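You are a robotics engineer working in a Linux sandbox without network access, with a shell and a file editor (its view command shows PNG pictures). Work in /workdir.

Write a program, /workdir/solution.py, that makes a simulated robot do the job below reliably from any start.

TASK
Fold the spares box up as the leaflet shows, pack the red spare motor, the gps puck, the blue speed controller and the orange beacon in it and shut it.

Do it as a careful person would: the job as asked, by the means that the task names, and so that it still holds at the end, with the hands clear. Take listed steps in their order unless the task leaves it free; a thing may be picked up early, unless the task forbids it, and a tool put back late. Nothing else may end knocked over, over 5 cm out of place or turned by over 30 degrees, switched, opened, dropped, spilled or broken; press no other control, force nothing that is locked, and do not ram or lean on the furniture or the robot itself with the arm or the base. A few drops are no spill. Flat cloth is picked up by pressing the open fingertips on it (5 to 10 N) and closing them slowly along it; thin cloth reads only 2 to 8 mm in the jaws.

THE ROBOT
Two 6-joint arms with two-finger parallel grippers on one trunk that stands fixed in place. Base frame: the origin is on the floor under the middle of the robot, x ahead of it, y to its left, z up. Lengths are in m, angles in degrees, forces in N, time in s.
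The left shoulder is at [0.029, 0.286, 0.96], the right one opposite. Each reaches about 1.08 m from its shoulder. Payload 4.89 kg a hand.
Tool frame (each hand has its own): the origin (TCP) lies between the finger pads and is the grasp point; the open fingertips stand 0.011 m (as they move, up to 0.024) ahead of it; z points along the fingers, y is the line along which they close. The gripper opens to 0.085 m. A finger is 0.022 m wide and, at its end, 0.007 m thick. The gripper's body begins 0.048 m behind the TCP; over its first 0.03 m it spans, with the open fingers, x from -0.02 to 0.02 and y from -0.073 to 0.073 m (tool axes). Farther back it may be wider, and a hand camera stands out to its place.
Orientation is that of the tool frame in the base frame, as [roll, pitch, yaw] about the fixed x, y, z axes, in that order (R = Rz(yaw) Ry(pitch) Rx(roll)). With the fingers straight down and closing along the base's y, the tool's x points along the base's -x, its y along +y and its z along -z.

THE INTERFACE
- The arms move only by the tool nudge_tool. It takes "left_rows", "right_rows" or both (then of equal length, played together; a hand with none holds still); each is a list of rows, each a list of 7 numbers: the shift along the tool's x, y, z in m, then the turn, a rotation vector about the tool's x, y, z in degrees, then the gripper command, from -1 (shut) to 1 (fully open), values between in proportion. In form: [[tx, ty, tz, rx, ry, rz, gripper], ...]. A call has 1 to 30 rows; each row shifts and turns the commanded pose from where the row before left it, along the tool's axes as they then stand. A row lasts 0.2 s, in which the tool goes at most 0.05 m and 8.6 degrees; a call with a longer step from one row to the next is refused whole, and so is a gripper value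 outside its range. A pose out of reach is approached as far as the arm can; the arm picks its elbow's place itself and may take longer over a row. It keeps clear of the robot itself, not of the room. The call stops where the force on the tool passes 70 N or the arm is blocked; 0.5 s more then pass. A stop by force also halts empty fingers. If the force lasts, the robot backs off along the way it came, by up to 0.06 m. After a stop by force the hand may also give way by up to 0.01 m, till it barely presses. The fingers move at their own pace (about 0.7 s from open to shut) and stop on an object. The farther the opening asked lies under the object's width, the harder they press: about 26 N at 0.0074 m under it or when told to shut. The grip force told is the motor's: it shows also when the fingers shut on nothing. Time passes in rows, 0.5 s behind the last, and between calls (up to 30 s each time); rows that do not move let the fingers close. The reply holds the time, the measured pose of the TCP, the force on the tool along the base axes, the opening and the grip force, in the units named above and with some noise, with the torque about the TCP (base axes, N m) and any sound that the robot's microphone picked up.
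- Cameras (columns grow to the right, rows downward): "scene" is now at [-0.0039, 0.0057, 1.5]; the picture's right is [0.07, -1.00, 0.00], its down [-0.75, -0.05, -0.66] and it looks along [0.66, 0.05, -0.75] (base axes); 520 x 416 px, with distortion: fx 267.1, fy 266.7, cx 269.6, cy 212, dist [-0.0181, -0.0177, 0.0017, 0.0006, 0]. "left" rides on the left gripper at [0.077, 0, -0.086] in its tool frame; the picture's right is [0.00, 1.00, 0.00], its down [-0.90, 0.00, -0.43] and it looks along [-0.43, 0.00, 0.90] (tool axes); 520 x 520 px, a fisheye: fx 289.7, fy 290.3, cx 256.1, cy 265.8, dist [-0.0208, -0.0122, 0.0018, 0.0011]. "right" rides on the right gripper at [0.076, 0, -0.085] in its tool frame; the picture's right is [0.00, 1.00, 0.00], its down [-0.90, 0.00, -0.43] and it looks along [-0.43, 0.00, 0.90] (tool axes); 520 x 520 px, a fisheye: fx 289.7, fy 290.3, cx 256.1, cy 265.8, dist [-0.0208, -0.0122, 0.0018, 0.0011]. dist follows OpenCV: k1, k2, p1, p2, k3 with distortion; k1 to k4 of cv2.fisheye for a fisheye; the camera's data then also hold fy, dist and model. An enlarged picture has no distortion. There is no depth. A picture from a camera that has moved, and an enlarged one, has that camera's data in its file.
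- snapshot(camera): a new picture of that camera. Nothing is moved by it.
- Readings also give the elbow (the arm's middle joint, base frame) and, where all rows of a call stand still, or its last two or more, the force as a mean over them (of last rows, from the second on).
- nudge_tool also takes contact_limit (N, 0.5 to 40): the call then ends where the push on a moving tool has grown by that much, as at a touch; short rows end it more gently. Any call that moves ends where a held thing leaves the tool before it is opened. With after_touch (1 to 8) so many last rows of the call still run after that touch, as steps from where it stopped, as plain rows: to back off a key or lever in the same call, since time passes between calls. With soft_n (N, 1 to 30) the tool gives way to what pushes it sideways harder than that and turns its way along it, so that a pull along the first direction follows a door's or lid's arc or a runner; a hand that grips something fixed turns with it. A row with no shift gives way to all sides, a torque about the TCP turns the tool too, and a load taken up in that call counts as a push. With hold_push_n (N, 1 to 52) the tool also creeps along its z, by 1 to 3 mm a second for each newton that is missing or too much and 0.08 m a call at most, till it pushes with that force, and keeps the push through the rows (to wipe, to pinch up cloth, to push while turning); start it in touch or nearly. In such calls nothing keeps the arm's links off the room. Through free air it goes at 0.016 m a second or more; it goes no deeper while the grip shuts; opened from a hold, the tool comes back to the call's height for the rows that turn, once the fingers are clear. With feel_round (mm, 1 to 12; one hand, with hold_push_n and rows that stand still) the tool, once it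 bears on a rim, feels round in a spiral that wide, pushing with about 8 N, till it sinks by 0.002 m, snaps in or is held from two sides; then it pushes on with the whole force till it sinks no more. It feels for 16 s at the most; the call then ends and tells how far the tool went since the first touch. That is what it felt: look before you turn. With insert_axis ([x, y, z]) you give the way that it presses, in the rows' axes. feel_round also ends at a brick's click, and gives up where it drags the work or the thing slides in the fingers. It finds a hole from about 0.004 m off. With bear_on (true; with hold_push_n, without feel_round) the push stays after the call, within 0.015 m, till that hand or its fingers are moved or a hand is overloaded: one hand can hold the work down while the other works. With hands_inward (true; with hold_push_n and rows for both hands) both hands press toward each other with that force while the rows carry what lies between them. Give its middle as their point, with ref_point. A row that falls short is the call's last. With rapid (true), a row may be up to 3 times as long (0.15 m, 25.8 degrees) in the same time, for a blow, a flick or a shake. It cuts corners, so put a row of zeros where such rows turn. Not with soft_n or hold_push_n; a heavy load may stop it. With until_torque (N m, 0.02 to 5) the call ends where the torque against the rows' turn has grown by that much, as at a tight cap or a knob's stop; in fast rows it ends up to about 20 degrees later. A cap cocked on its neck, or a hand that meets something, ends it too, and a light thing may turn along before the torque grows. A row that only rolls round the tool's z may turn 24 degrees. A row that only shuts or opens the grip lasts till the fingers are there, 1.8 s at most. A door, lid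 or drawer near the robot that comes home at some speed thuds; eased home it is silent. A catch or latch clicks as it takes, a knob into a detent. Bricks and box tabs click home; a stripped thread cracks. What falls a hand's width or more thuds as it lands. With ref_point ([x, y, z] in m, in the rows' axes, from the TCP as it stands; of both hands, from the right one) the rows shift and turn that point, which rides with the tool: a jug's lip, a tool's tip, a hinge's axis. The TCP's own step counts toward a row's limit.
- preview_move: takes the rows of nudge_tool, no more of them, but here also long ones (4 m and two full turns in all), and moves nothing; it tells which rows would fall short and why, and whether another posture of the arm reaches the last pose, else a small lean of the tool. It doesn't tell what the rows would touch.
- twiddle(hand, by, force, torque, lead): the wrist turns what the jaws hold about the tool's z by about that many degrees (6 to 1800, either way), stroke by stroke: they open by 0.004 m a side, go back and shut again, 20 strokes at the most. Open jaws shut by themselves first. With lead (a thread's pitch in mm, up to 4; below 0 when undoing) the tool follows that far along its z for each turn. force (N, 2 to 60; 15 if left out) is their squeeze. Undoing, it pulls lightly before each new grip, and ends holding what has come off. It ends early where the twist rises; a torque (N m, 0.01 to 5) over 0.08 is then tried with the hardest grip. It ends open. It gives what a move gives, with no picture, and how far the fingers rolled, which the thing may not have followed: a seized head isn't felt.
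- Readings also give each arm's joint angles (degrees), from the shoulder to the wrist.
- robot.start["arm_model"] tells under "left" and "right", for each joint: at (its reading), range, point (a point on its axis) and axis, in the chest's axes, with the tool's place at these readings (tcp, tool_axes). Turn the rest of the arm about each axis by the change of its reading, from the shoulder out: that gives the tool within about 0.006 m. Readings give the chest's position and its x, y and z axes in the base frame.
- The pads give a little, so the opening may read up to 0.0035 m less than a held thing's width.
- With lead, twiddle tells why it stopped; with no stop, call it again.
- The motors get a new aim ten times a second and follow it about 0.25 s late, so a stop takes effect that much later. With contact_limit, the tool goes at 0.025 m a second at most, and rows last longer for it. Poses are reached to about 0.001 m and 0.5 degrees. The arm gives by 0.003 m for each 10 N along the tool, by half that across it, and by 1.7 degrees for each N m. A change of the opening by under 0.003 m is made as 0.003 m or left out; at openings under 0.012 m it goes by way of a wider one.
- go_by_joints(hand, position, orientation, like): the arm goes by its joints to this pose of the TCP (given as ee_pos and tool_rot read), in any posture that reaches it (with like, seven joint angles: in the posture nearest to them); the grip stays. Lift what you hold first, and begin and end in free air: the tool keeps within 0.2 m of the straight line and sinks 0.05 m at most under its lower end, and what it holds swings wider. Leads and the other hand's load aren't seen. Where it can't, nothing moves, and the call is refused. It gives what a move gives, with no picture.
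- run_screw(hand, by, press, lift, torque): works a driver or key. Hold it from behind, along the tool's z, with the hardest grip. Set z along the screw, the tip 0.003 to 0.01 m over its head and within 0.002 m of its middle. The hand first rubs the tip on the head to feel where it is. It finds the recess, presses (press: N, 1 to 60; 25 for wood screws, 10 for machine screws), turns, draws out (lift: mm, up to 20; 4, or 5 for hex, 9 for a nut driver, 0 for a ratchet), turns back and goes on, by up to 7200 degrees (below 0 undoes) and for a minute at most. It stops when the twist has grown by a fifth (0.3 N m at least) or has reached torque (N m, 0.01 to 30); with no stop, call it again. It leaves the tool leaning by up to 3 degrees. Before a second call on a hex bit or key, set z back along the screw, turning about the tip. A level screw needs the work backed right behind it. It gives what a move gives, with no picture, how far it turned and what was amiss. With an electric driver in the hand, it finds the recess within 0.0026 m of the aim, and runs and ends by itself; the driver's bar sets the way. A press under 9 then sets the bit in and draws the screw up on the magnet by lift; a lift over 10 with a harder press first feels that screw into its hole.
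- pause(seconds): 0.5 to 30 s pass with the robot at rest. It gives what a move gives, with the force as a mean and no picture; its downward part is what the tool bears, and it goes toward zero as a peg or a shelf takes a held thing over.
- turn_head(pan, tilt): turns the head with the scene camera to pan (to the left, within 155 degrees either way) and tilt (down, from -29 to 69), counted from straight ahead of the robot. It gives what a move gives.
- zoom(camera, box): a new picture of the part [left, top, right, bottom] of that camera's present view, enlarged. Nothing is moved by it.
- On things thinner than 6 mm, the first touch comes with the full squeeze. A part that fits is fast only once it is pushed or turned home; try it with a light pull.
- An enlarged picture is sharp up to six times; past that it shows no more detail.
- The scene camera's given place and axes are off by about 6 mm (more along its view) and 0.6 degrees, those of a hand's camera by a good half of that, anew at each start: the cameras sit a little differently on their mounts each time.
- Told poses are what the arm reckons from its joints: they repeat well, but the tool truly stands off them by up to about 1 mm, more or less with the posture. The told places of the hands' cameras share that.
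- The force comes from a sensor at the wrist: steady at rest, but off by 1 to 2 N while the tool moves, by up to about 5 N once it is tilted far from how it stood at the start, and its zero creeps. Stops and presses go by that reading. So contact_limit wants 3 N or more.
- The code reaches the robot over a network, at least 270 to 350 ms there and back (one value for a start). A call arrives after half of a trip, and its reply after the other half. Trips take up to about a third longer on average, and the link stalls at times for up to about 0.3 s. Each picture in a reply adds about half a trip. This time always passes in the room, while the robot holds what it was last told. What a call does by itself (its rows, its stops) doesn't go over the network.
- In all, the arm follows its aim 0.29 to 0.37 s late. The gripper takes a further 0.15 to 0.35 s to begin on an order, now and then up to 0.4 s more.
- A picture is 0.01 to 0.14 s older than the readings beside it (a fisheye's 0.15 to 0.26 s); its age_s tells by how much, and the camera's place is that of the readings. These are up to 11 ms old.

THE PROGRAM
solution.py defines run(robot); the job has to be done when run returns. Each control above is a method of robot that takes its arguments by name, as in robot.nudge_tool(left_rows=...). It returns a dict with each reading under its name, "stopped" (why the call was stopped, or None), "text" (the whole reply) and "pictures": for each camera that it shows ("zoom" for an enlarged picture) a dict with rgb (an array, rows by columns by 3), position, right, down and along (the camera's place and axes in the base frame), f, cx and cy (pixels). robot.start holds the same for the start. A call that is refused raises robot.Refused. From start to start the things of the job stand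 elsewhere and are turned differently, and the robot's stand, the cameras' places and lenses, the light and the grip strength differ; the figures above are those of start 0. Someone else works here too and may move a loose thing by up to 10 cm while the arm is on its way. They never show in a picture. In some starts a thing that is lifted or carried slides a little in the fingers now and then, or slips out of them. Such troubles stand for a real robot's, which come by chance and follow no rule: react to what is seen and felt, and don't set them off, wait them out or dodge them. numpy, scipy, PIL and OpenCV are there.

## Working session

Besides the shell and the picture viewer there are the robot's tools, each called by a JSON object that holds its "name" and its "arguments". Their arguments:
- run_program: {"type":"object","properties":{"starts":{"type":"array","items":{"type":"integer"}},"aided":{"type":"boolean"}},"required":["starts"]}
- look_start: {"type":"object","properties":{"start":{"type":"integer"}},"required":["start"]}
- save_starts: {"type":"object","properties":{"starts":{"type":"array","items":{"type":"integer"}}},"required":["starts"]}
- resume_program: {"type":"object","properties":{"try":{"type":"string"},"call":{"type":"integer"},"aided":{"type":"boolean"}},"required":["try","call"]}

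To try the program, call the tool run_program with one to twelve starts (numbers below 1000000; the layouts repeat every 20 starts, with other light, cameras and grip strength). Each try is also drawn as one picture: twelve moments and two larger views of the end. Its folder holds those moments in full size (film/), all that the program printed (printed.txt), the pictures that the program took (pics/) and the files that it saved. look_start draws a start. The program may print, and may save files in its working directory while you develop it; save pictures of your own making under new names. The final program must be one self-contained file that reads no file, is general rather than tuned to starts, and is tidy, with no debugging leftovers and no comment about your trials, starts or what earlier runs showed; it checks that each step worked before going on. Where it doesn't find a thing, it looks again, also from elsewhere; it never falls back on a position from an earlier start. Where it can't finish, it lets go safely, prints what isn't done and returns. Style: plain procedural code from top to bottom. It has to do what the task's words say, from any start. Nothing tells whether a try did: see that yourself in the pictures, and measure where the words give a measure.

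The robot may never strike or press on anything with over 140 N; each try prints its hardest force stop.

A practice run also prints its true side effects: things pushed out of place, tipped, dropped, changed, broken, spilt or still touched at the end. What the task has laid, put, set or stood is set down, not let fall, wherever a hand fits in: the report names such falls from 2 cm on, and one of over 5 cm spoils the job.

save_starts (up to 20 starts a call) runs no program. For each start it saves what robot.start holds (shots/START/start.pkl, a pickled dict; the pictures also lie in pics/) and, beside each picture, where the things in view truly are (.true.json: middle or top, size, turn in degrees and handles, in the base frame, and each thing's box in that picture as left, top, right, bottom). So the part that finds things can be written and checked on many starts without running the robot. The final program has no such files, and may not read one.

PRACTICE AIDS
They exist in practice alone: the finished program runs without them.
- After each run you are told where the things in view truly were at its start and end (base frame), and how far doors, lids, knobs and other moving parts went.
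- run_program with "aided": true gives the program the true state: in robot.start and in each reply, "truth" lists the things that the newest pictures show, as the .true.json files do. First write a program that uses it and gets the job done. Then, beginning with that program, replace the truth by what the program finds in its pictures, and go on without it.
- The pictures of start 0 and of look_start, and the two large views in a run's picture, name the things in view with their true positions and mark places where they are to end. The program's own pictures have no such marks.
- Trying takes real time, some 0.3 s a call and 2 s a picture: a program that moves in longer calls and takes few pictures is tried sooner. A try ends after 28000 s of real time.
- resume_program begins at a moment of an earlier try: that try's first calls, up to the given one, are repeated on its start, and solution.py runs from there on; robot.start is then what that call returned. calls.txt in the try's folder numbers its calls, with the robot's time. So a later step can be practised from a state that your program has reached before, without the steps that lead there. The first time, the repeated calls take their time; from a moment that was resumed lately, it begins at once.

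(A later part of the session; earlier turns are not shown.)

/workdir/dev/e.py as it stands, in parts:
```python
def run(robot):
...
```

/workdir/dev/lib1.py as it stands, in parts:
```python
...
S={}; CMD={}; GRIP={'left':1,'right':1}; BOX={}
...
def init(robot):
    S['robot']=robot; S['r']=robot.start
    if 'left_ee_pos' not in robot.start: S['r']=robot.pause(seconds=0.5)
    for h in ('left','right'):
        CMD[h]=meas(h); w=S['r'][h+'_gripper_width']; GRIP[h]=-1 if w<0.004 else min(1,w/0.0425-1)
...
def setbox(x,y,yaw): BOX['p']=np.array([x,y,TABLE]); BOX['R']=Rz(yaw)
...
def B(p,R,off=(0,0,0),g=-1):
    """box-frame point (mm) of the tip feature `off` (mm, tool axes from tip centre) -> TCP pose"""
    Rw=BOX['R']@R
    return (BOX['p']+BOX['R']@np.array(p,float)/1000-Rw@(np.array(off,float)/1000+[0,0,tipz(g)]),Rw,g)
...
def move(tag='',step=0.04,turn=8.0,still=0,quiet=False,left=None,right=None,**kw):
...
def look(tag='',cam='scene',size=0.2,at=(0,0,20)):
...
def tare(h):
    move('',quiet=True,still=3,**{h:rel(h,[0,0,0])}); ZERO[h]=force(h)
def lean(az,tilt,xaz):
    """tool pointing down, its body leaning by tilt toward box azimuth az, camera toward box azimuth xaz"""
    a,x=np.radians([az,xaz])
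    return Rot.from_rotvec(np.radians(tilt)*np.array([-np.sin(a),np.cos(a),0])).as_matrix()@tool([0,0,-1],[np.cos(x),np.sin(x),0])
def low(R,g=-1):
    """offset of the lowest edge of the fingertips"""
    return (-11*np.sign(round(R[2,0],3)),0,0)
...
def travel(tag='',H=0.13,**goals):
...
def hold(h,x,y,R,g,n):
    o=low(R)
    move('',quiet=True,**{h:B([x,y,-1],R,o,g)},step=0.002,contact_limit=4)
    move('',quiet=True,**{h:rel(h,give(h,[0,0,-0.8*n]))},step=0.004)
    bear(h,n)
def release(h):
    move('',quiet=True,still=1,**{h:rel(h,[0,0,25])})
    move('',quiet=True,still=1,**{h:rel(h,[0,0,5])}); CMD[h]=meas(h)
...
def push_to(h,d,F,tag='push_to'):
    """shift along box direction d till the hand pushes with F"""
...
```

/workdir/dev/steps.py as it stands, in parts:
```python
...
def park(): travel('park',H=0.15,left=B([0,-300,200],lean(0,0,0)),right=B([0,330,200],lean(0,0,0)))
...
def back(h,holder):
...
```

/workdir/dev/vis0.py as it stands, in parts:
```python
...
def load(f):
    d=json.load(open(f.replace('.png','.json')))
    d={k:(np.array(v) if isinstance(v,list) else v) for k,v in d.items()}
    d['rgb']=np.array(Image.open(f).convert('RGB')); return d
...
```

View /workdir/pics/m.png

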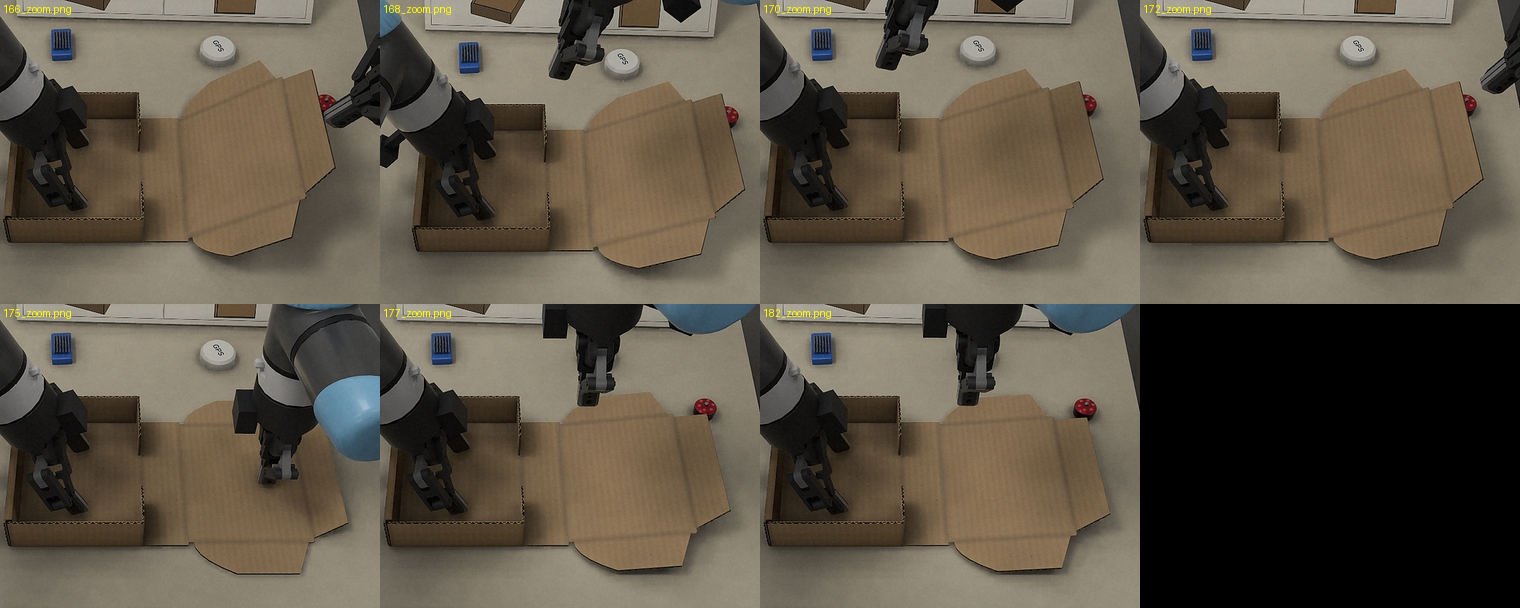

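```bash
cd /workdir; ls; ls dev runs; cat dev/lib1.py; cat dev/steps.py; cat dev/e.py; cat dev/vis0.py; cat dev/b.sh dev/s.sh
```

```text
__pycache__
dev
pics
runs
shots
solution.py
start0
dev:
b.sh
e.py
lib0.py
lib1.py
mont.py
s.sh
steps.py
vis0.py

runs:
002_start0
003_start2
004_start2
005_start2
006_start2
007_start2
008_start2
009_start2
010_start2
011_start2
012_start2
013_start2
014_start2
015_start2
016_start2
017_start2
018_start2
019_start2
020_start2
021_start2
022_start2
023_start2
024_start2
025_start2
026_start2
027_start2
028_start2
029_start2
030_start2
import numpy as np, time
np.set_printoptions(suppress=True)
from scipy.spatial.transform import Rotation as Rot
S={}; CMD={}; GRIP={'left':1,'right':1}; BOX={}
TABLE=0.74
def meas(h,r=None):
    r=r or S['r']
    return np.array(r[h+'_ee_pos'],float), Rot.from_euler('xyz',r[h+'_tool_rot'],degrees=True).as_matrix()
def init(robot):
    S['robot']=robot; S['r']=robot.start
    if 'left_ee_pos' not in robot.start: S['r']=robot.pause(seconds=0.5)
    for h in ('left','right'):
        CMD[h]=meas(h); w=S['r'][h+'_gripper_width']; GRIP[h]=-1 if w<0.004 else min(1,w/0.0425-1)
def Rz(a): return Rot.from_euler('z',a,degrees=True).as_matrix()
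def Rx(a): return Rot.from_euler('x',a,degrees=True).as_matrix()
def Ry(a): return Rot.from_euler('y',a,degrees=True).as_matrix()
def setbox(x,y,yaw): BOX['p']=np.array([x,y,TABLE]); BOX['R']=Rz(yaw)
def tool(z,x):
    z=np.array(z,float); z/=np.linalg.norm(z); x=np.array(x,float); x=x-z*(x@z); x/=np.linalg.norm(x)
    return np.column_stack([x,np.cross(z,x),z])
def tipz(g):
    w=(g+1)*0.0425
    return 0.0238-0.057+np.sqrt(0.0571**2-(w/2-0.0055)**2)+0.0002
def B(p,R,off=(0,0,0),g=-1):
    """box-frame point (mm) of the tip feature `off` (mm, tool axes from tip centre) -> TCP pose"""
    Rw=BOX['R']@R
    return (BOX['p']+BOX['R']@np.array(p,float)/1000-Rw@(np.array(off,float)/1000+[0,0,tipz(g)]),Rw,g)
def tipbox(h,off=(0,0,0),pose=None):
    p,R=pose or meas(h)
    return BOX['R'].T@(p+R@(np.array(off,float)/1000+[0,0,tipz(GRIP[h])])-BOX['p'])*1000
def seg(a,b,step=0.04,turn=8.0,n=None):
    p0,R0=a[:2]; p1,R1,g=b
    v=Rot.from_matrix(R0.T@R1).as_rotvec()
    n=n or max(1,int(np.ceil(max(np.linalg.norm(p1-p0)/step,np.degrees(np.linalg.norm(v))/turn)-1e-9)))
    return [(p0+(p1-p0)*k/n,R0@Rot.from_rotvec(v*k/n).as_matrix(),g) for k in range(1,n+1)]
def rows(a,path):
    out=[]
    for b in path:
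        out.append([*map(float,a[1].T@(b[0]-a[0])),*map(float,Rot.from_matrix(a[1].T@b[1]).as_rotvec(degrees=True)),float(b[2])]); a=b
    return out
def force(h):
    r=S['r']; return np.array(r.get(h+'_mean force',r[h+'_contact_force']),float)
def show(tag,hs=('left','right')):
    r=S['r']; s=f"[{S.get('n',0)}] {tag}"
    for h in hs:
        e=BOX['R'].T@(meas(h)[0]-CMD[h][0])*1000
        f=lambda v:','.join('%.1f'%x for x in v); s+=f" |{h[0]} {f(tipbox(h))} e {f(e)} F {f(BOX['R'].T@(force(h)-ZERO[h]))} w{r[h+'_gripper_width']*1000:.0f}"
    if r['stopped']: s+=' STOP '+('touch' if 'as was asked' in r['stopped'] else r['stopped'][:150])
    for l in r['text'].split('\n'):
        if any(k in l for k in ('sound','heard','click','short','thud')): s+=' ## '+l[:200]
    print(s)
def move(tag='',step=0.04,turn=8.0,still=0,quiet=False,left=None,right=None,**kw):
    P={}
    for h,w in (('left',left),('right',right)):
        if w is not None: P[h]=[w] if isinstance(w,tuple) else list(w)
    N=max(map(len,P.values()))
    out={h:[] for h in P}; cur={h:CMD[h] for h in P}
    for k in range(N):
        tg={h:P[h][min(k,len(P[h])-1)] for h in P}
        n=max(len(seg(cur[h],tg[h],step,turn)) for h in P)
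        for h in P: out[h]+=seg(cur[h],tg[h],n=n); cur[h]=tg[h]
    for h in P: out[h]+=[out[h][-1]]*still
    n=len(next(iter(out.values())))
    for i in range(0,n,30):
        r=S['r']=S['robot'].nudge_tool(**{h+'_rows':rows(CMD[h],out[h][i:i+30]) for h in P},**kw); S['n']=S.get('n',0)+1
        if 'out of reach' in r['text']:
            show(tag,list(P)); raise SystemExit('short')
        for h in P:
            ch=out[h][i:i+30]
            if r['stopped']:
                pts=[CMD[h]]+ch; m=meas(h)[0]; best=None
                for a,b in zip(pts,pts[1:]):
                    d=b[0]-a[0]; t=np.clip((m-a[0])@d/max(d@d,1e-12),0,1); e=np.linalg.norm(a[0]+t*d-m)
                    if best is None or e<best[0]: best=(e,a[0]+t*d,a[1]@Rot.from_rotvec(t*Rot.from_matrix(a[1].T@b[1]).as_rotvec()).as_matrix(),b[2])
                CMD[h]=best[1:3] if best[0]<0.004 else meas(h); GRIP[h]=best[3]
            else: CMD[h]=ch[-1][:2]; GRIP[h]=ch[-1][2]
        if r['stopped']: break
    if not quiet: show(tag,list(P))
    return r['stopped']
def rel(h,d,g=None):
    return (CMD[h][0]+BOX['R']@np.array(d,float)/1000,CMD[h][1],GRIP[h] if g is None else g)
def look(tag='',cam='scene',size=0.2,at=(0,0,20)):
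    robot=S['robot']
    if cam=='scene':
        sc=S.get('sc')
        if sc is None: sc=S['sc']=robot.snapshot(camera='scene')['pictures']['scene']; S['n']=S.get('n',0)+1
        P=BOX['p']+BOX['R']@np.array(at)/1000
        uv=project(sc,P); w=size*sc['f']/np.linalg.norm(P-sc['position'])
        r=robot.zoom(camera='scene',box=[uv[0]-w,uv[1]-0.8*w,uv[0]+w,uv[1]+0.8*w])
    else: r=robot.snapshot(camera=cam)
    S['n']=S.get('n',0)+1
    T=r.get('truth') or []
    if isinstance(T,dict): T=T.get('things',[])
    N={t['name'].replace('spares box ',''):t for t in T}; s=''
    for k,n in (('sides',('left side','right side')),('fe',('left front ear','right front ear')),('be',('left back ear','right back ear')),('front',('front wall','wall top','inner wall')),('back',('back wall','lid','lid flap')),('wings',('left lid wing','right lid wing'))):
        v=[N[q]['now'] if q in N else None for q in n]
        if any(x is not None and abs(x)>0.6 for x in v): s+=' %s '%k+'/'.join('?' if x is None else '%.0f'%x for x in v)
    if 'spares box' in N: t=N['spares box']; s+=' box %.0f,%.0f,%.0f y%.0f t%d'%(*(1000*np.array(t['centre'])),t['yaw'],t['tilt'])
    print(f"[{S['n']}] L {tag}:"+s)
    return r
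def give(h,F):
    """shift of the commanded pose (box frame, mm) that makes the tool push with F (box frame)"""
    z=BOX['R'].T@CMD[h][1][:,2]; F=np.array(F,float)
    return 0.2*F+0.23*(F@z)*z
def bear(h,n,**kw):
    r=S['r']=S['robot'].nudge_tool(**{h+'_rows':[[0,0,0,0,0,0,GRIP[h]]]*4},hold_push_n=n,bear_on=True,insert_axis=[float(v) for v in -CMD[h][1][2]],**kw); S['n']+=1
    show('bear',[h])

def resync(h,d=(0,0,25)):
    move('',quiet=True,still=2,**{h:rel(h,d)}); CMD[h]=meas(h)

ZERO={'left':np.zeros(3),'right':np.zeros(3)}
def tare(h):
    move('',quiet=True,still=3,**{h:rel(h,[0,0,0])}); ZERO[h]=force(h)
def lean(az,tilt,xaz):
    """tool pointing down, its body leaning by tilt toward box azimuth az, camera toward box azimuth xaz"""
    a,x=np.radians([az,xaz])
    return Rot.from_rotvec(np.radians(tilt)*np.array([-np.sin(a),np.cos(a),0])).as_matrix()@tool([0,0,-1],[np.cos(x),np.sin(x),0])
def low(R,g=-1):
    """offset of the lowest edge of the fingertips"""
    return (-11*np.sign(round(R[2,0],3)),0,0)
def split(h,R):
    z=R[:,2]; ax=np.cross([0,0,-1],z); s=np.linalg.norm(ax)
    v=ax/s*np.arctan2(s,-z[2]) if s>1e-9 else np.zeros(3)
    x=Rot.from_rotvec(-v).apply(R[:,0]); mid=150 if h=='left' else -150
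    return v,(np.degrees(np.arctan2(x[1],x[0]))-mid+180)%360-180+mid
def swing(h,a,b,step=0.04,turn=8.0):
    (v0,r0),(v1,r1)=split(h,a[1]),split(h,b[1])
    n=max(1,int(np.ceil(max(np.linalg.norm(b[0]-a[0])/step,(abs(r1-r0)+np.degrees(np.linalg.norm(v1-v0)))/turn))))
    out=[]
    for t in np.arange(1,n+1)/n:
        r=np.radians(r0+(r1-r0)*t)
        out.append((a[0]+(b[0]-a[0])*t,Rot.from_rotvec(v0+(v1-v0)*t).as_matrix()@tool([0,0,-1],[np.cos(r),np.sin(r),0]),b[2]))
    return out
def travel(tag='',H=0.13,**goals):
    P={}
    for h,b in goals.items():
        p,R=CMD[h]; up=(np.array([p[0],p[1],max(p[2],TABLE+H)]),R,GRIP[h]); over=(np.array([b[0][0],b[0][1],max(b[0][2],TABLE+H)]),b[1],b[2])
        P[h]=(seg(CMD[h],up),swing(h,up,over),seg(over,b,0.03))
    out={h:[] for h in P}
    for k in range(3):
        n=max(len(P[h][k]) for h in P)
        for h in P: out[h]+=P[h][k]+[P[h][k][-1]]*(n-len(P[h][k]))
    move(tag,step=0.05,turn=8.5,**out)
def hold(h,x,y,R,g,n):
    o=low(R)
    move('',quiet=True,**{h:B([x,y,-1],R,o,g)},step=0.002,contact_limit=4)
    move('',quiet=True,**{h:rel(h,give(h,[0,0,-0.8*n]))},step=0.004)
    bear(h,n)
def release(h):
    move('',quiet=True,still=1,**{h:rel(h,[0,0,25])})
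    move('',quiet=True,still=1,**{h:rel(h,[0,0,5])}); CMD[h]=meas(h)
def truebox(r=None):
    r=r or look('pose')
    T={t['name']:t for t in r['truth']}
    M={'spares box':(0,0),'spares box front wall':(0,-76.6),'spares box back wall':(0,76.6),'spares box left side':(-91.5,0),'spares box right side':(91.5,0)}
    if abs(T.get('spares box back wall',{}).get('now',9))<3: M.update({'spares box lid':(0,125.6),'spares box lid flap':(0,268.7),'spares box left lid wing':(-87,197.4),'spares box right lid wing':(87,197.4)})
    a=np.array([complex(*M[n])/1000 for n in M if n in T]); b=np.array([complex(*T[n].get('pivot',T[n]['centre'])[:2]) for n in M if n in T])
    if len(a)<2: print('no truth'); return
    q=((b-b.mean())*np.conj(a-a.mean())).sum(); q/=abs(q); c=b.mean()-q*a.mean()
    setbox(c.real,c.imag,np.degrees(np.angle(q))); print('box',round(c.real,4),round(c.imag,4),round(np.degrees(np.angle(q)),2),len(a))
def push_to(h,d,F,tag='push_to'):
    """shift along box direction d till the hand pushes with F"""
    d=np.array(d,float); total=0
    for k in range(6):
        f=-(BOX['R'].T@(force(h)-ZERO[h]))@d
        if abs(f-F)<2: break
        s=np.clip((F-f)/3.3,-3,3); total+=s
        move(tag,still=3,**{h:rel(h,d*s)})
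    return total
def side(s,push,holder):
    Rh=lean(90+90*s,30,0); Rp=lean(0,0,0); o=(-11*s,0,0)
    travel('side',**{holder:B([-40*s,0,12],Rh,low(Rh),1),push:B([147*s,0,8],Rp,o)})
    hold(holder,-40*s,0,Rh,1,45)
    tare(push)
    move('table',**{push:B([147*s,0,-3],Rp,o)},step=0.002,contact_limit=3)
    z=tipbox(push,o)[2]
    def at(t,r,d=0):
        t=np.radians(t); return B([s*(91.5+r*np.cos(t)+d*np.sin(t)),0,z+r*np.sin(t)-d*np.cos(t)],Rp,o)
    move('edge',**{push:[at(0,r) for r in (52,49,47,45.5,44)]+[at(t,44) for t in (0,4,9,15,22,30,38,46)]},still=1)
    z=1.5
    move('over',**{push:[at(54,42),at(62,41,1)]+[at(t,40,1.5) for t in np.linspace(70,139,8)]},still=3)
    S['r']=S['robot'].pause(seconds=8); S['n']+=1; show('held',[push])
    move('',quiet=True,**{push:[at(t,42,1.5) for t in (120,100,80,60)]+[at(50,60)]})
    release(holder)
def ear(h,sx,sy,T,wait):
    R=lean(0,0,0)
    def at(t):
        t=np.radians(t); u=np.array([-np.sin(t),np.cos(t)]); n=np.array([np.cos(t),np.sin(t)])
        c=np.array([91.5,73.2])+38*u+(1.5+max(11*abs(n[0])+6.5*abs(n[1]),7.5*abs(n[0])+13*abs(n[1])))*n
        return B([sx*c[0],sy*c[1],20],R)
    travel('ear',H=0.10,**{h:B([sx*128,sy*111,20],R)})
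    move('fold',**{h:[at(t) for t in np.linspace(0,T,14)]},step=0.012,still=3)
    S['r']=S['robot'].pause(seconds=wait); S['n']+=1
    move('',quiet=True,**{h:[at(t) for t in np.linspace(T,60,5)]})
def park(): travel('park',H=0.15,left=B([0,-300,200],lean(0,0,0)),right=B([0,330,200],lean(0,0,0)))
def chain(f,tau,d):
    """point (Y,z) on the outer face of the inner wall, d from its crease"""
    u=lambda a:np.array([-np.cos(np.radians(a)),np.sin(np.radians(a))])
    return np.array([-76.6,1.5])+49*u(f)+6.9*u(f+tau-10)+d*u(f+tau)+1.5*u(f+tau-90)
def front1(h,holder):
    Rh=lean(90,25,90); Rp=lean(0,0,-90); o=(-11,0,0)
    travel('go',**{holder:B([0,28,12],Rh,low(Rh),1),h:B([0,-187,8],Rp,o)})
    hold(holder,0,28,Rh,1,40)
    tare(h)
    move('table',**{h:B([0,-187,-3],Rp,o)},step=0.002,contact_limit=3)
    z=tipbox(h,o)[2]
    move('edge',**{h:B([0,-177,z],Rp,o)},step=0.003,still=3)
    r0=100.4-push_to(h,[0,1,0],12)
    def at(t,r,l=0):
        t=np.radians(t); return B([0,-76.6-r*np.cos(t),z+r*np.sin(t)],lean(-90,l,-90),o)
    move('lift',**{h:[at(*a) for a in ((2,r0),(4,r0),(7,r0),(10,r0),(14,r0),(18,r0),(23,r0),(28,r0),(34,r0,-4),(40,r0,-8),(45,r0-1,-12),(50,r0-3,-15),(56,r0-7,-15),(62,r0-11,-10),(67,87,-9),(72,87,-8),(78,87,-6),(84,87,-5),(90,87,-2),(96,87,0),(101,86,0),(107,85,0))]})
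def edge_start(h,at,r,F,d):
    """fingertip down on the table outside an edge at radius r, then against it with F; gives table z and radius"""
    tare(h)
    move('table',**{h:at(0,r+9,-3)},step=0.002,contact_limit=3)
    z=tipbox(h)[2]
    move('edge',**{h:at(0,r-1,z)},step=0.003,still=3)
    return z,r-1-push_to(h,d,F)
def back(h,holder):
    Rh=lean(-90,25,-90); o=(-11,0,0)
    def at(t,r,z=0,l=0):
        t=np.radians(t); return B([0,76.6+r*np.cos(t),z+r*np.sin(t)],lean(90,l,90),o)
    travel('go',**{holder:B([0,-5,12],Rh,low(Rh),1),h:at(0,240.4,8)})
    hold(holder,0,-5,Rh,1,25)
    z,r=edge_start(h,at,231.4,7,[0,-1,0])
    move('lift',**{h:[at(t,r+dr,z,l) for t,dr,l in ((1,0,0),(2,0,0),(3.5,0,0),(5,0,0),(7,0,8),(9,0,16),(11,0,24),(13,0,32),(15,-1,40),(19,-4,40),(24,-8,40),(30,-12,40))]},still=2)
    look('30',size=0.22,at=(0,130,60))
    move('up',**{h:[at(t,rr,z,l) for t,rr,l in ((38,212,40),(46,205,40),(55,200,38),(65,200,32),(75,200,26),(85,200,20),(92,200,15))]},still=2)
    look('92',size=0.22,at=(0,100,80))
    return at
def run(robot):
    init(robot); setbox(0.5329,0.0769,-176.2)
    L=lambda s:look(s,size=0.22,at=(0,130,60))
    at=back('right','left')
    move('more',right=at(100,200,0,15),still=3); L('100')
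    move('back',right=[at(t,200,0,l) for t,l in ((80,20),(60,35),(45,40))]+[at(40,260,0,30)],still=2); L('rest')
    R=lean(0,0,90)
    on=lambda t,r=160:B([0,76.6+r*np.cos(np.radians(t)),3+r*np.sin(np.radians(t))],R,(11,0,0))
    move('over',right=[B([0,290,230],R),B([0,170,230],R),on(62),on(50),on(35),on(20),on(10),on(5),on(0)],step=0.02,still=3); L('flat')
    move('up',right=[on(10),on(30),on(50),on(62)],step=0.02,still=3); L('short')
    move('down',right=[on(50),on(35),on(20),on(10),on(5),on(0)],step=0.02,still=3)
    S['r']=robot.pause(seconds=15)
    move('up',right=[on(10),on(30),on(50),on(62)],step=0.02,still=3); L('long')
import numpy as np, json, cv2
from PIL import Image
def load(f):
    d=json.load(open(f.replace('.png','.json')))
    d={k:(np.array(v) if isinstance(v,list) else v) for k,v in d.items()}
    d['rgb']=np.array(Image.open(f).convert('RGB')); return d
def project(pic,P):
    q=np.asarray(P,float)-pic['position']
    x,y,z=q@pic['right'],q@pic['down'],q@pic['along']
    m=pic.get('model'); f=pic['f']; fy=pic.get('fy',f)
    if m=='fisheye':
        k=pic['dist']; r=np.hypot(x,y)+1e-12; t=np.arctan2(r,z)
        s=t*(1+k[0]*t**2+k[1]*t**4+k[2]*t**6+k[3]*t**8)/r
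        u,v=x*s,y*s
    else:
        u,v=x/z,y/z
        if m=='radial':
            k=pic['dist']; r2=u*u+v*v; s=1+k[0]*r2+k[1]*r2**2+k[4]*r2**3
            u,v=u*s+2*k[2]*u*v+k[3]*(r2+2*u*u),v*s+k[2]*(r2+2*v*v)+2*k[3]*u*v
    return np.stack([f*u+pic['cx'],fy*v+pic['cy']],-1)
def ortho(pic,c,yaw,xr,yr,res,z):
    X,Y=np.meshgrid(np.arange(xr[0],xr[1],res),np.arange(yr[0],yr[1],res),indexing='ij')
    cs,sn=np.cos(yaw),np.sin(yaw)
    P=np.stack([c[0]+cs*X-sn*Y,c[1]+sn*X+cs*Y,np.full_like(X,z)],-1)
    uv=project(pic,P).astype(np.float32)
    return cv2.remap(pic['rgb'],uv[...,0],uv[...,1],cv2.INTER_CUBIC)
cd /workdir; cat dev/vis0.py dev/lib1.py dev/steps.py dev/e.py > solution.py; python3 -m py_compile solution.py; date
cd /workdir; date; d=$(ls -d runs/* | tail -1); python3 dev/mont.py ${2:-5} ${3:-320} $(ls $d/pics/*.png | grep -v 000_ | grep -v scene | tail -$1); cut -c1-${4:-230} $d/printed.txt | head -${5:-0}
```

View /workdir/start0/pics/000_scene.png

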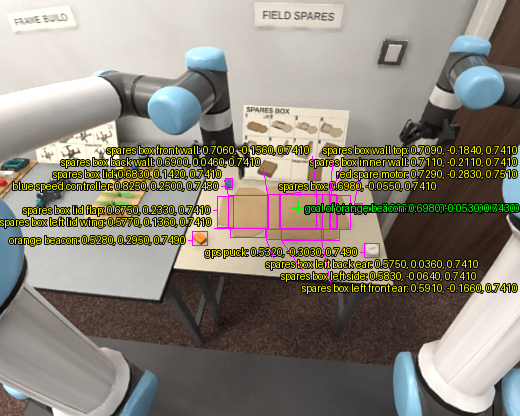

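```bash
cd /workdir; ls pics | head -50; ls runs/029_start2 runs/029_start2/pics | head -60; tail -15 runs/029_start2/calls.txt | cut -c1-200; python3 -c "
import json
d=json.load(open('shots/2/pics/000_scene.true.json'))
d=d if isinstance(d,list) else d.get('things',d)
for t in d: print(t)
" | cut -c1-330
```

```text
all.png
leaf.png
m.png
runs/029_start2:
calls.txt
film
film.png
pics
printed.txt
solution.py

runs/029_start2/pics:
136_scene.json
136_scene.png
137_zoom.json
137_zoom.png
140_zoom.json
140_zoom.png
142_zoom.json
142_zoom.png
144_zoom.json
144_zoom.png
147_zoom.json
147_zoom.png
149_zoom.json
149_zoom.png
153_zoom.json
153_zoom.png
154_zoom.json
154_zoom.png
157_left.json
157_left.png
108 250.6 s nudge_tool
109 250.9 s zoom
110 253.0 s nudge_tool
111 253.3 s zoom
112 255.4 s nudge_tool
113 255.7 s zoom
114 257.7 s nudge_tool
115 258.0 s zoom
116 259.6 s nudge_tool
117 261.0 s nudge_tool
118 266.7 s nudge_tool
119 267.0 s zoom
120 267.6 s zoom
121 271.5 s nudge_tool
122 271.8 s snapshot
{'name': 'spares box', 'centre': [0.529, 0.071, 0.741], 'size': [0.183, 0.153, 0.003], 'yaw': -176.0, 'tilt': 0, 'foot_top_z': [0.74, 0.743], 'box': [235, 206, 288, 255]}
{'name': 'red spare motor', 'centre': [0.662, -0.229, 0.751], 'size': [0.028, 0.028, 0.022], 'yaw': 39.0, 'tilt': 0, 'foot_top_z': [0.74, 0.762], 'box': [351, 196, 360, 205]}
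{'name': 'spares box inside', 'top': [0.529, 0.069, 0.743], 'size': [0.156, 0.116], 'yaw': -176.0}
{'name': 'gps puck', 'centre': [0.754, -0.094, 0.749], 'size': [0.048, 0.048, 0.018], 'yaw': -155.0, 'tilt': 0, 'foot_top_z': [0.74, 0.757], 'box': [308, 173, 321, 185]}
{'name': 'blue speed controller', 'centre': [0.755, 0.121, 0.748], 'size': [0.052, 0.028, 0.017], 'yaw': 7.0, 'tilt': 0, 'foot_top_z': [0.74, 0.757], 'box': [250, 170, 258, 183]}
{'name': 'orange beacon', 'centre': [0.639, 0.31, 0.749], 'size': [0.044, 0.03, 0.018], 'yaw': -103.0, 'tilt': 0, 'foot_top_z': [0.74, 0.758], 'box': [186, 191, 202, 203]}
{'name': 'spares box lid flap', 'centre': [0.548, -0.217, 0.741], 'handles': [[0.548, -0.23, 0.741]], 'moves': 'turns', 'axis': [-1.0, -0.06, 0.0], 'pivot': [0.546, -0.197, 0.741], 'now': 0.0, 'shut_open': [90.0, 0.0], 'box': [345, 208, 366, 252]}
{'name': 'spares box left lid wing', 'centre': [0.647, -0.122, 0.741], 'handles': [[0.662, -0.133, 0.741]], 'moves': 'turns', 'axis': [0.06, -1.0, 0.0], 'pivot': [0.629, -0.121, 0.741], 'now': 0.0, 'shut_open': [90.0, 0.0], 'box': [303, 198, 343, 208]}
{'name': 'spares box lid', 'centre': [0.542, -0.126, 0.741], 'moves': 'turns', 'axis': [-1.0, -0.06, 0.0], 'pivot': [0.537, -0.055, 0.741], 'now': 0.0, 'shut_open': [90.0, 0.0], 'box': [301, 207, 354, 254]}
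{'name': 'spares box left front ear', 'centre': [0.638, 0.18, 0.741], 'handles': [[0.627, 0.202, 0.741]], 'moves': 'turns', 'axis': [1.0, 0.06, 0.0], 'pivot': [0.641, 0.151, 0.741], 'now': -0.0, 'shut_open': [90.0, 0.0], 'box': [223, 196, 242, 206]}
{'name': 'spares box left back ear', 'centre': [0.651, -0.022, 0.741], 'handles': [[0.643, -0.044, 0.741]], 'moves': 'turns', 'axis': [-1.0, -0.06, 0.0], 'pivot': [0.65, 0.005, 0.741], 'now': 0.0, 'shut_open': [90.0, 0.0], 'box': [285, 196, 302, 206]}
{'name': 'gps mast', 'centre': [0.827, 0.667, 0.79], 'size': [0.044, 0.044, 0.085], 'yaw': 90.0, 'tilt': 0, 'foot_top_z': [0.748, 0.833], 'box': [99, 136, 114, 154]}
{'name': 'spares box inner wall', 'centre': [0.519, 0.227, 0.741], 'handles': [[0.518, 0.243, 0.741]], 'moves': 'turns', 'axis': [1.0, 0.06, 0.0], 'pivot': [0.521, 0.203, 0.741], 'now': 0.0, 'shut_open': [90.0, 0.0], 'box': [200, 207, 223, 254]}
{'name': 'spares box right lid wing', 'centre': [0.436, -0.136, 0.741], 'handles': [[0.423, -0.148, 0.741]], 'moves': 'turns', 'axis': [-0.06, 1.0, 0.0], 'pivot': [0.455, -0.132, 0.741], 'now': 0.0, 'shut_open': [90.0, 0.0], 'box': [307, 253, 351, 266]}
{'name': 'spares box wall top', 'centre': [0.521, 0.2, 0.741], 'moves': 'turns', 'axis': [1.0, 0.06, 0.0], 'pivot': [0.521, 0.196, 0.741], 'now': -0.0, 'shut_open': [90.0, 0.0], 'box': [216, 207, 224, 254]}
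{'name': 'spares box back wall', 'centre': [0.536, -0.03, 0.741], 'moves': 'turns', 'axis': [-1.0, -0.06, 0.0], 'pivot': [0.534, -0.006, 0.741], 'now': -0.0, 'shut_open': [90.0, 0.0], 'box': [286, 207, 305, 255]}
```

View /workdir/pics/leaf.png

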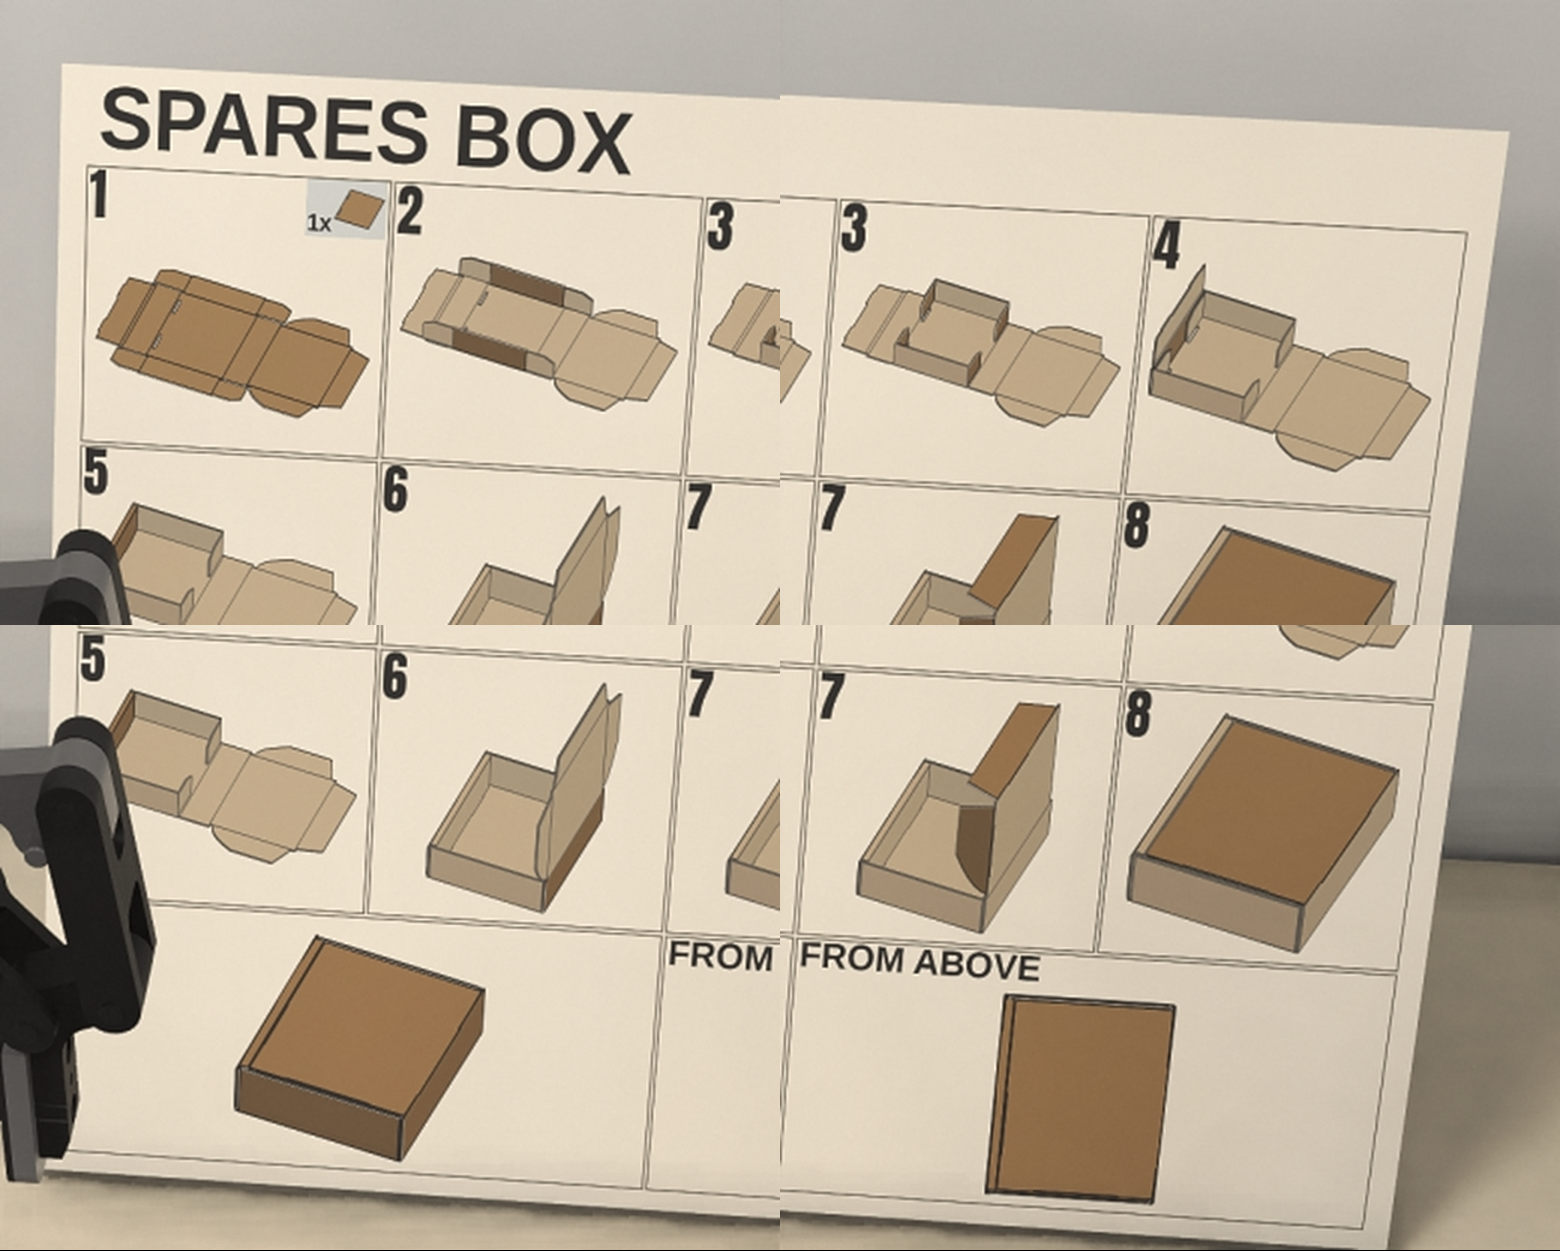

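View /workdir/runs/029_start2/pics/157_left.png

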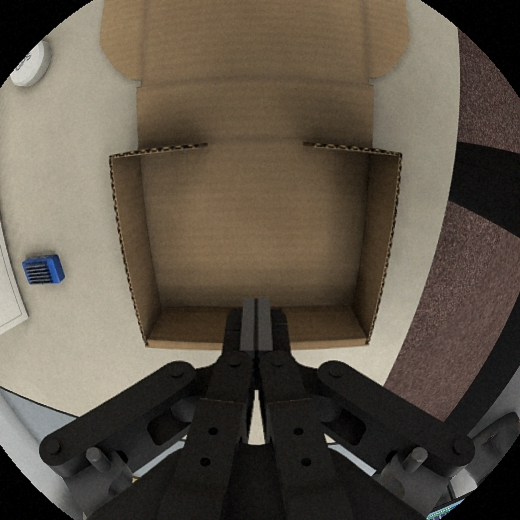

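```bash
cd /workdir; python3 - <<'E'
s=open('dev/steps.py').read()
s=s[:s.index('def back(h,holder)')]
s+='''def back(h,holder):
    Rh=lean(90,40,90); o=(-11,0,0)
    def at(t,r,b=6.5):
        l=10-t/9; t=np.radians(t); return B([0,76.6-r*np.cos(t)+b*np.sin(t),1.5+r*np.sin(t)+b*np.cos(t)],lean(-90,l,-90),o)
    travel('go',**{holder:B([0,108,14],Rh,low(Rh)),h:at(0,165)})
    hold(holder,0,108,Rh,-1,30)
    tare(h)
    move('edge',**{h:at(0,154)},step=0.003,still=3)
    r=154-push_to(h,[0,1,0],11)
    for a in ((2,5,9,14,20),(26,32,38,44,50),(56,62,68,74),(79,84,88)):
        move('lift',**{h:[at(t,r) for t in a]},still=2); look(str(a[-1]),size=0.25,at=(0,100,60))
    return at,r
'''
open('dev/steps.py','w').write(s)
open('dev/e.py','w').write('''def run(robot):
    init(robot); setbox(0.5329,0.0769,-176.2)
    L=lambda s:look(s,size=0.25,at=(0,100,60))
    at,r=back('left','right')
    S['r']=robot.pause(seconds=4); S['n']+=1
    move('down',left=[at(t,r) for t in (82,75,68,60,54)],still=2); L('54')
    move('off',left=[at(54,r+10),at(54,r+40)],still=2); L('off')
    release('right'); L('free')
    park(); L('park')
''')
E
sh dev/b.sh
```

```text
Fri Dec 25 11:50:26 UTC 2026
```

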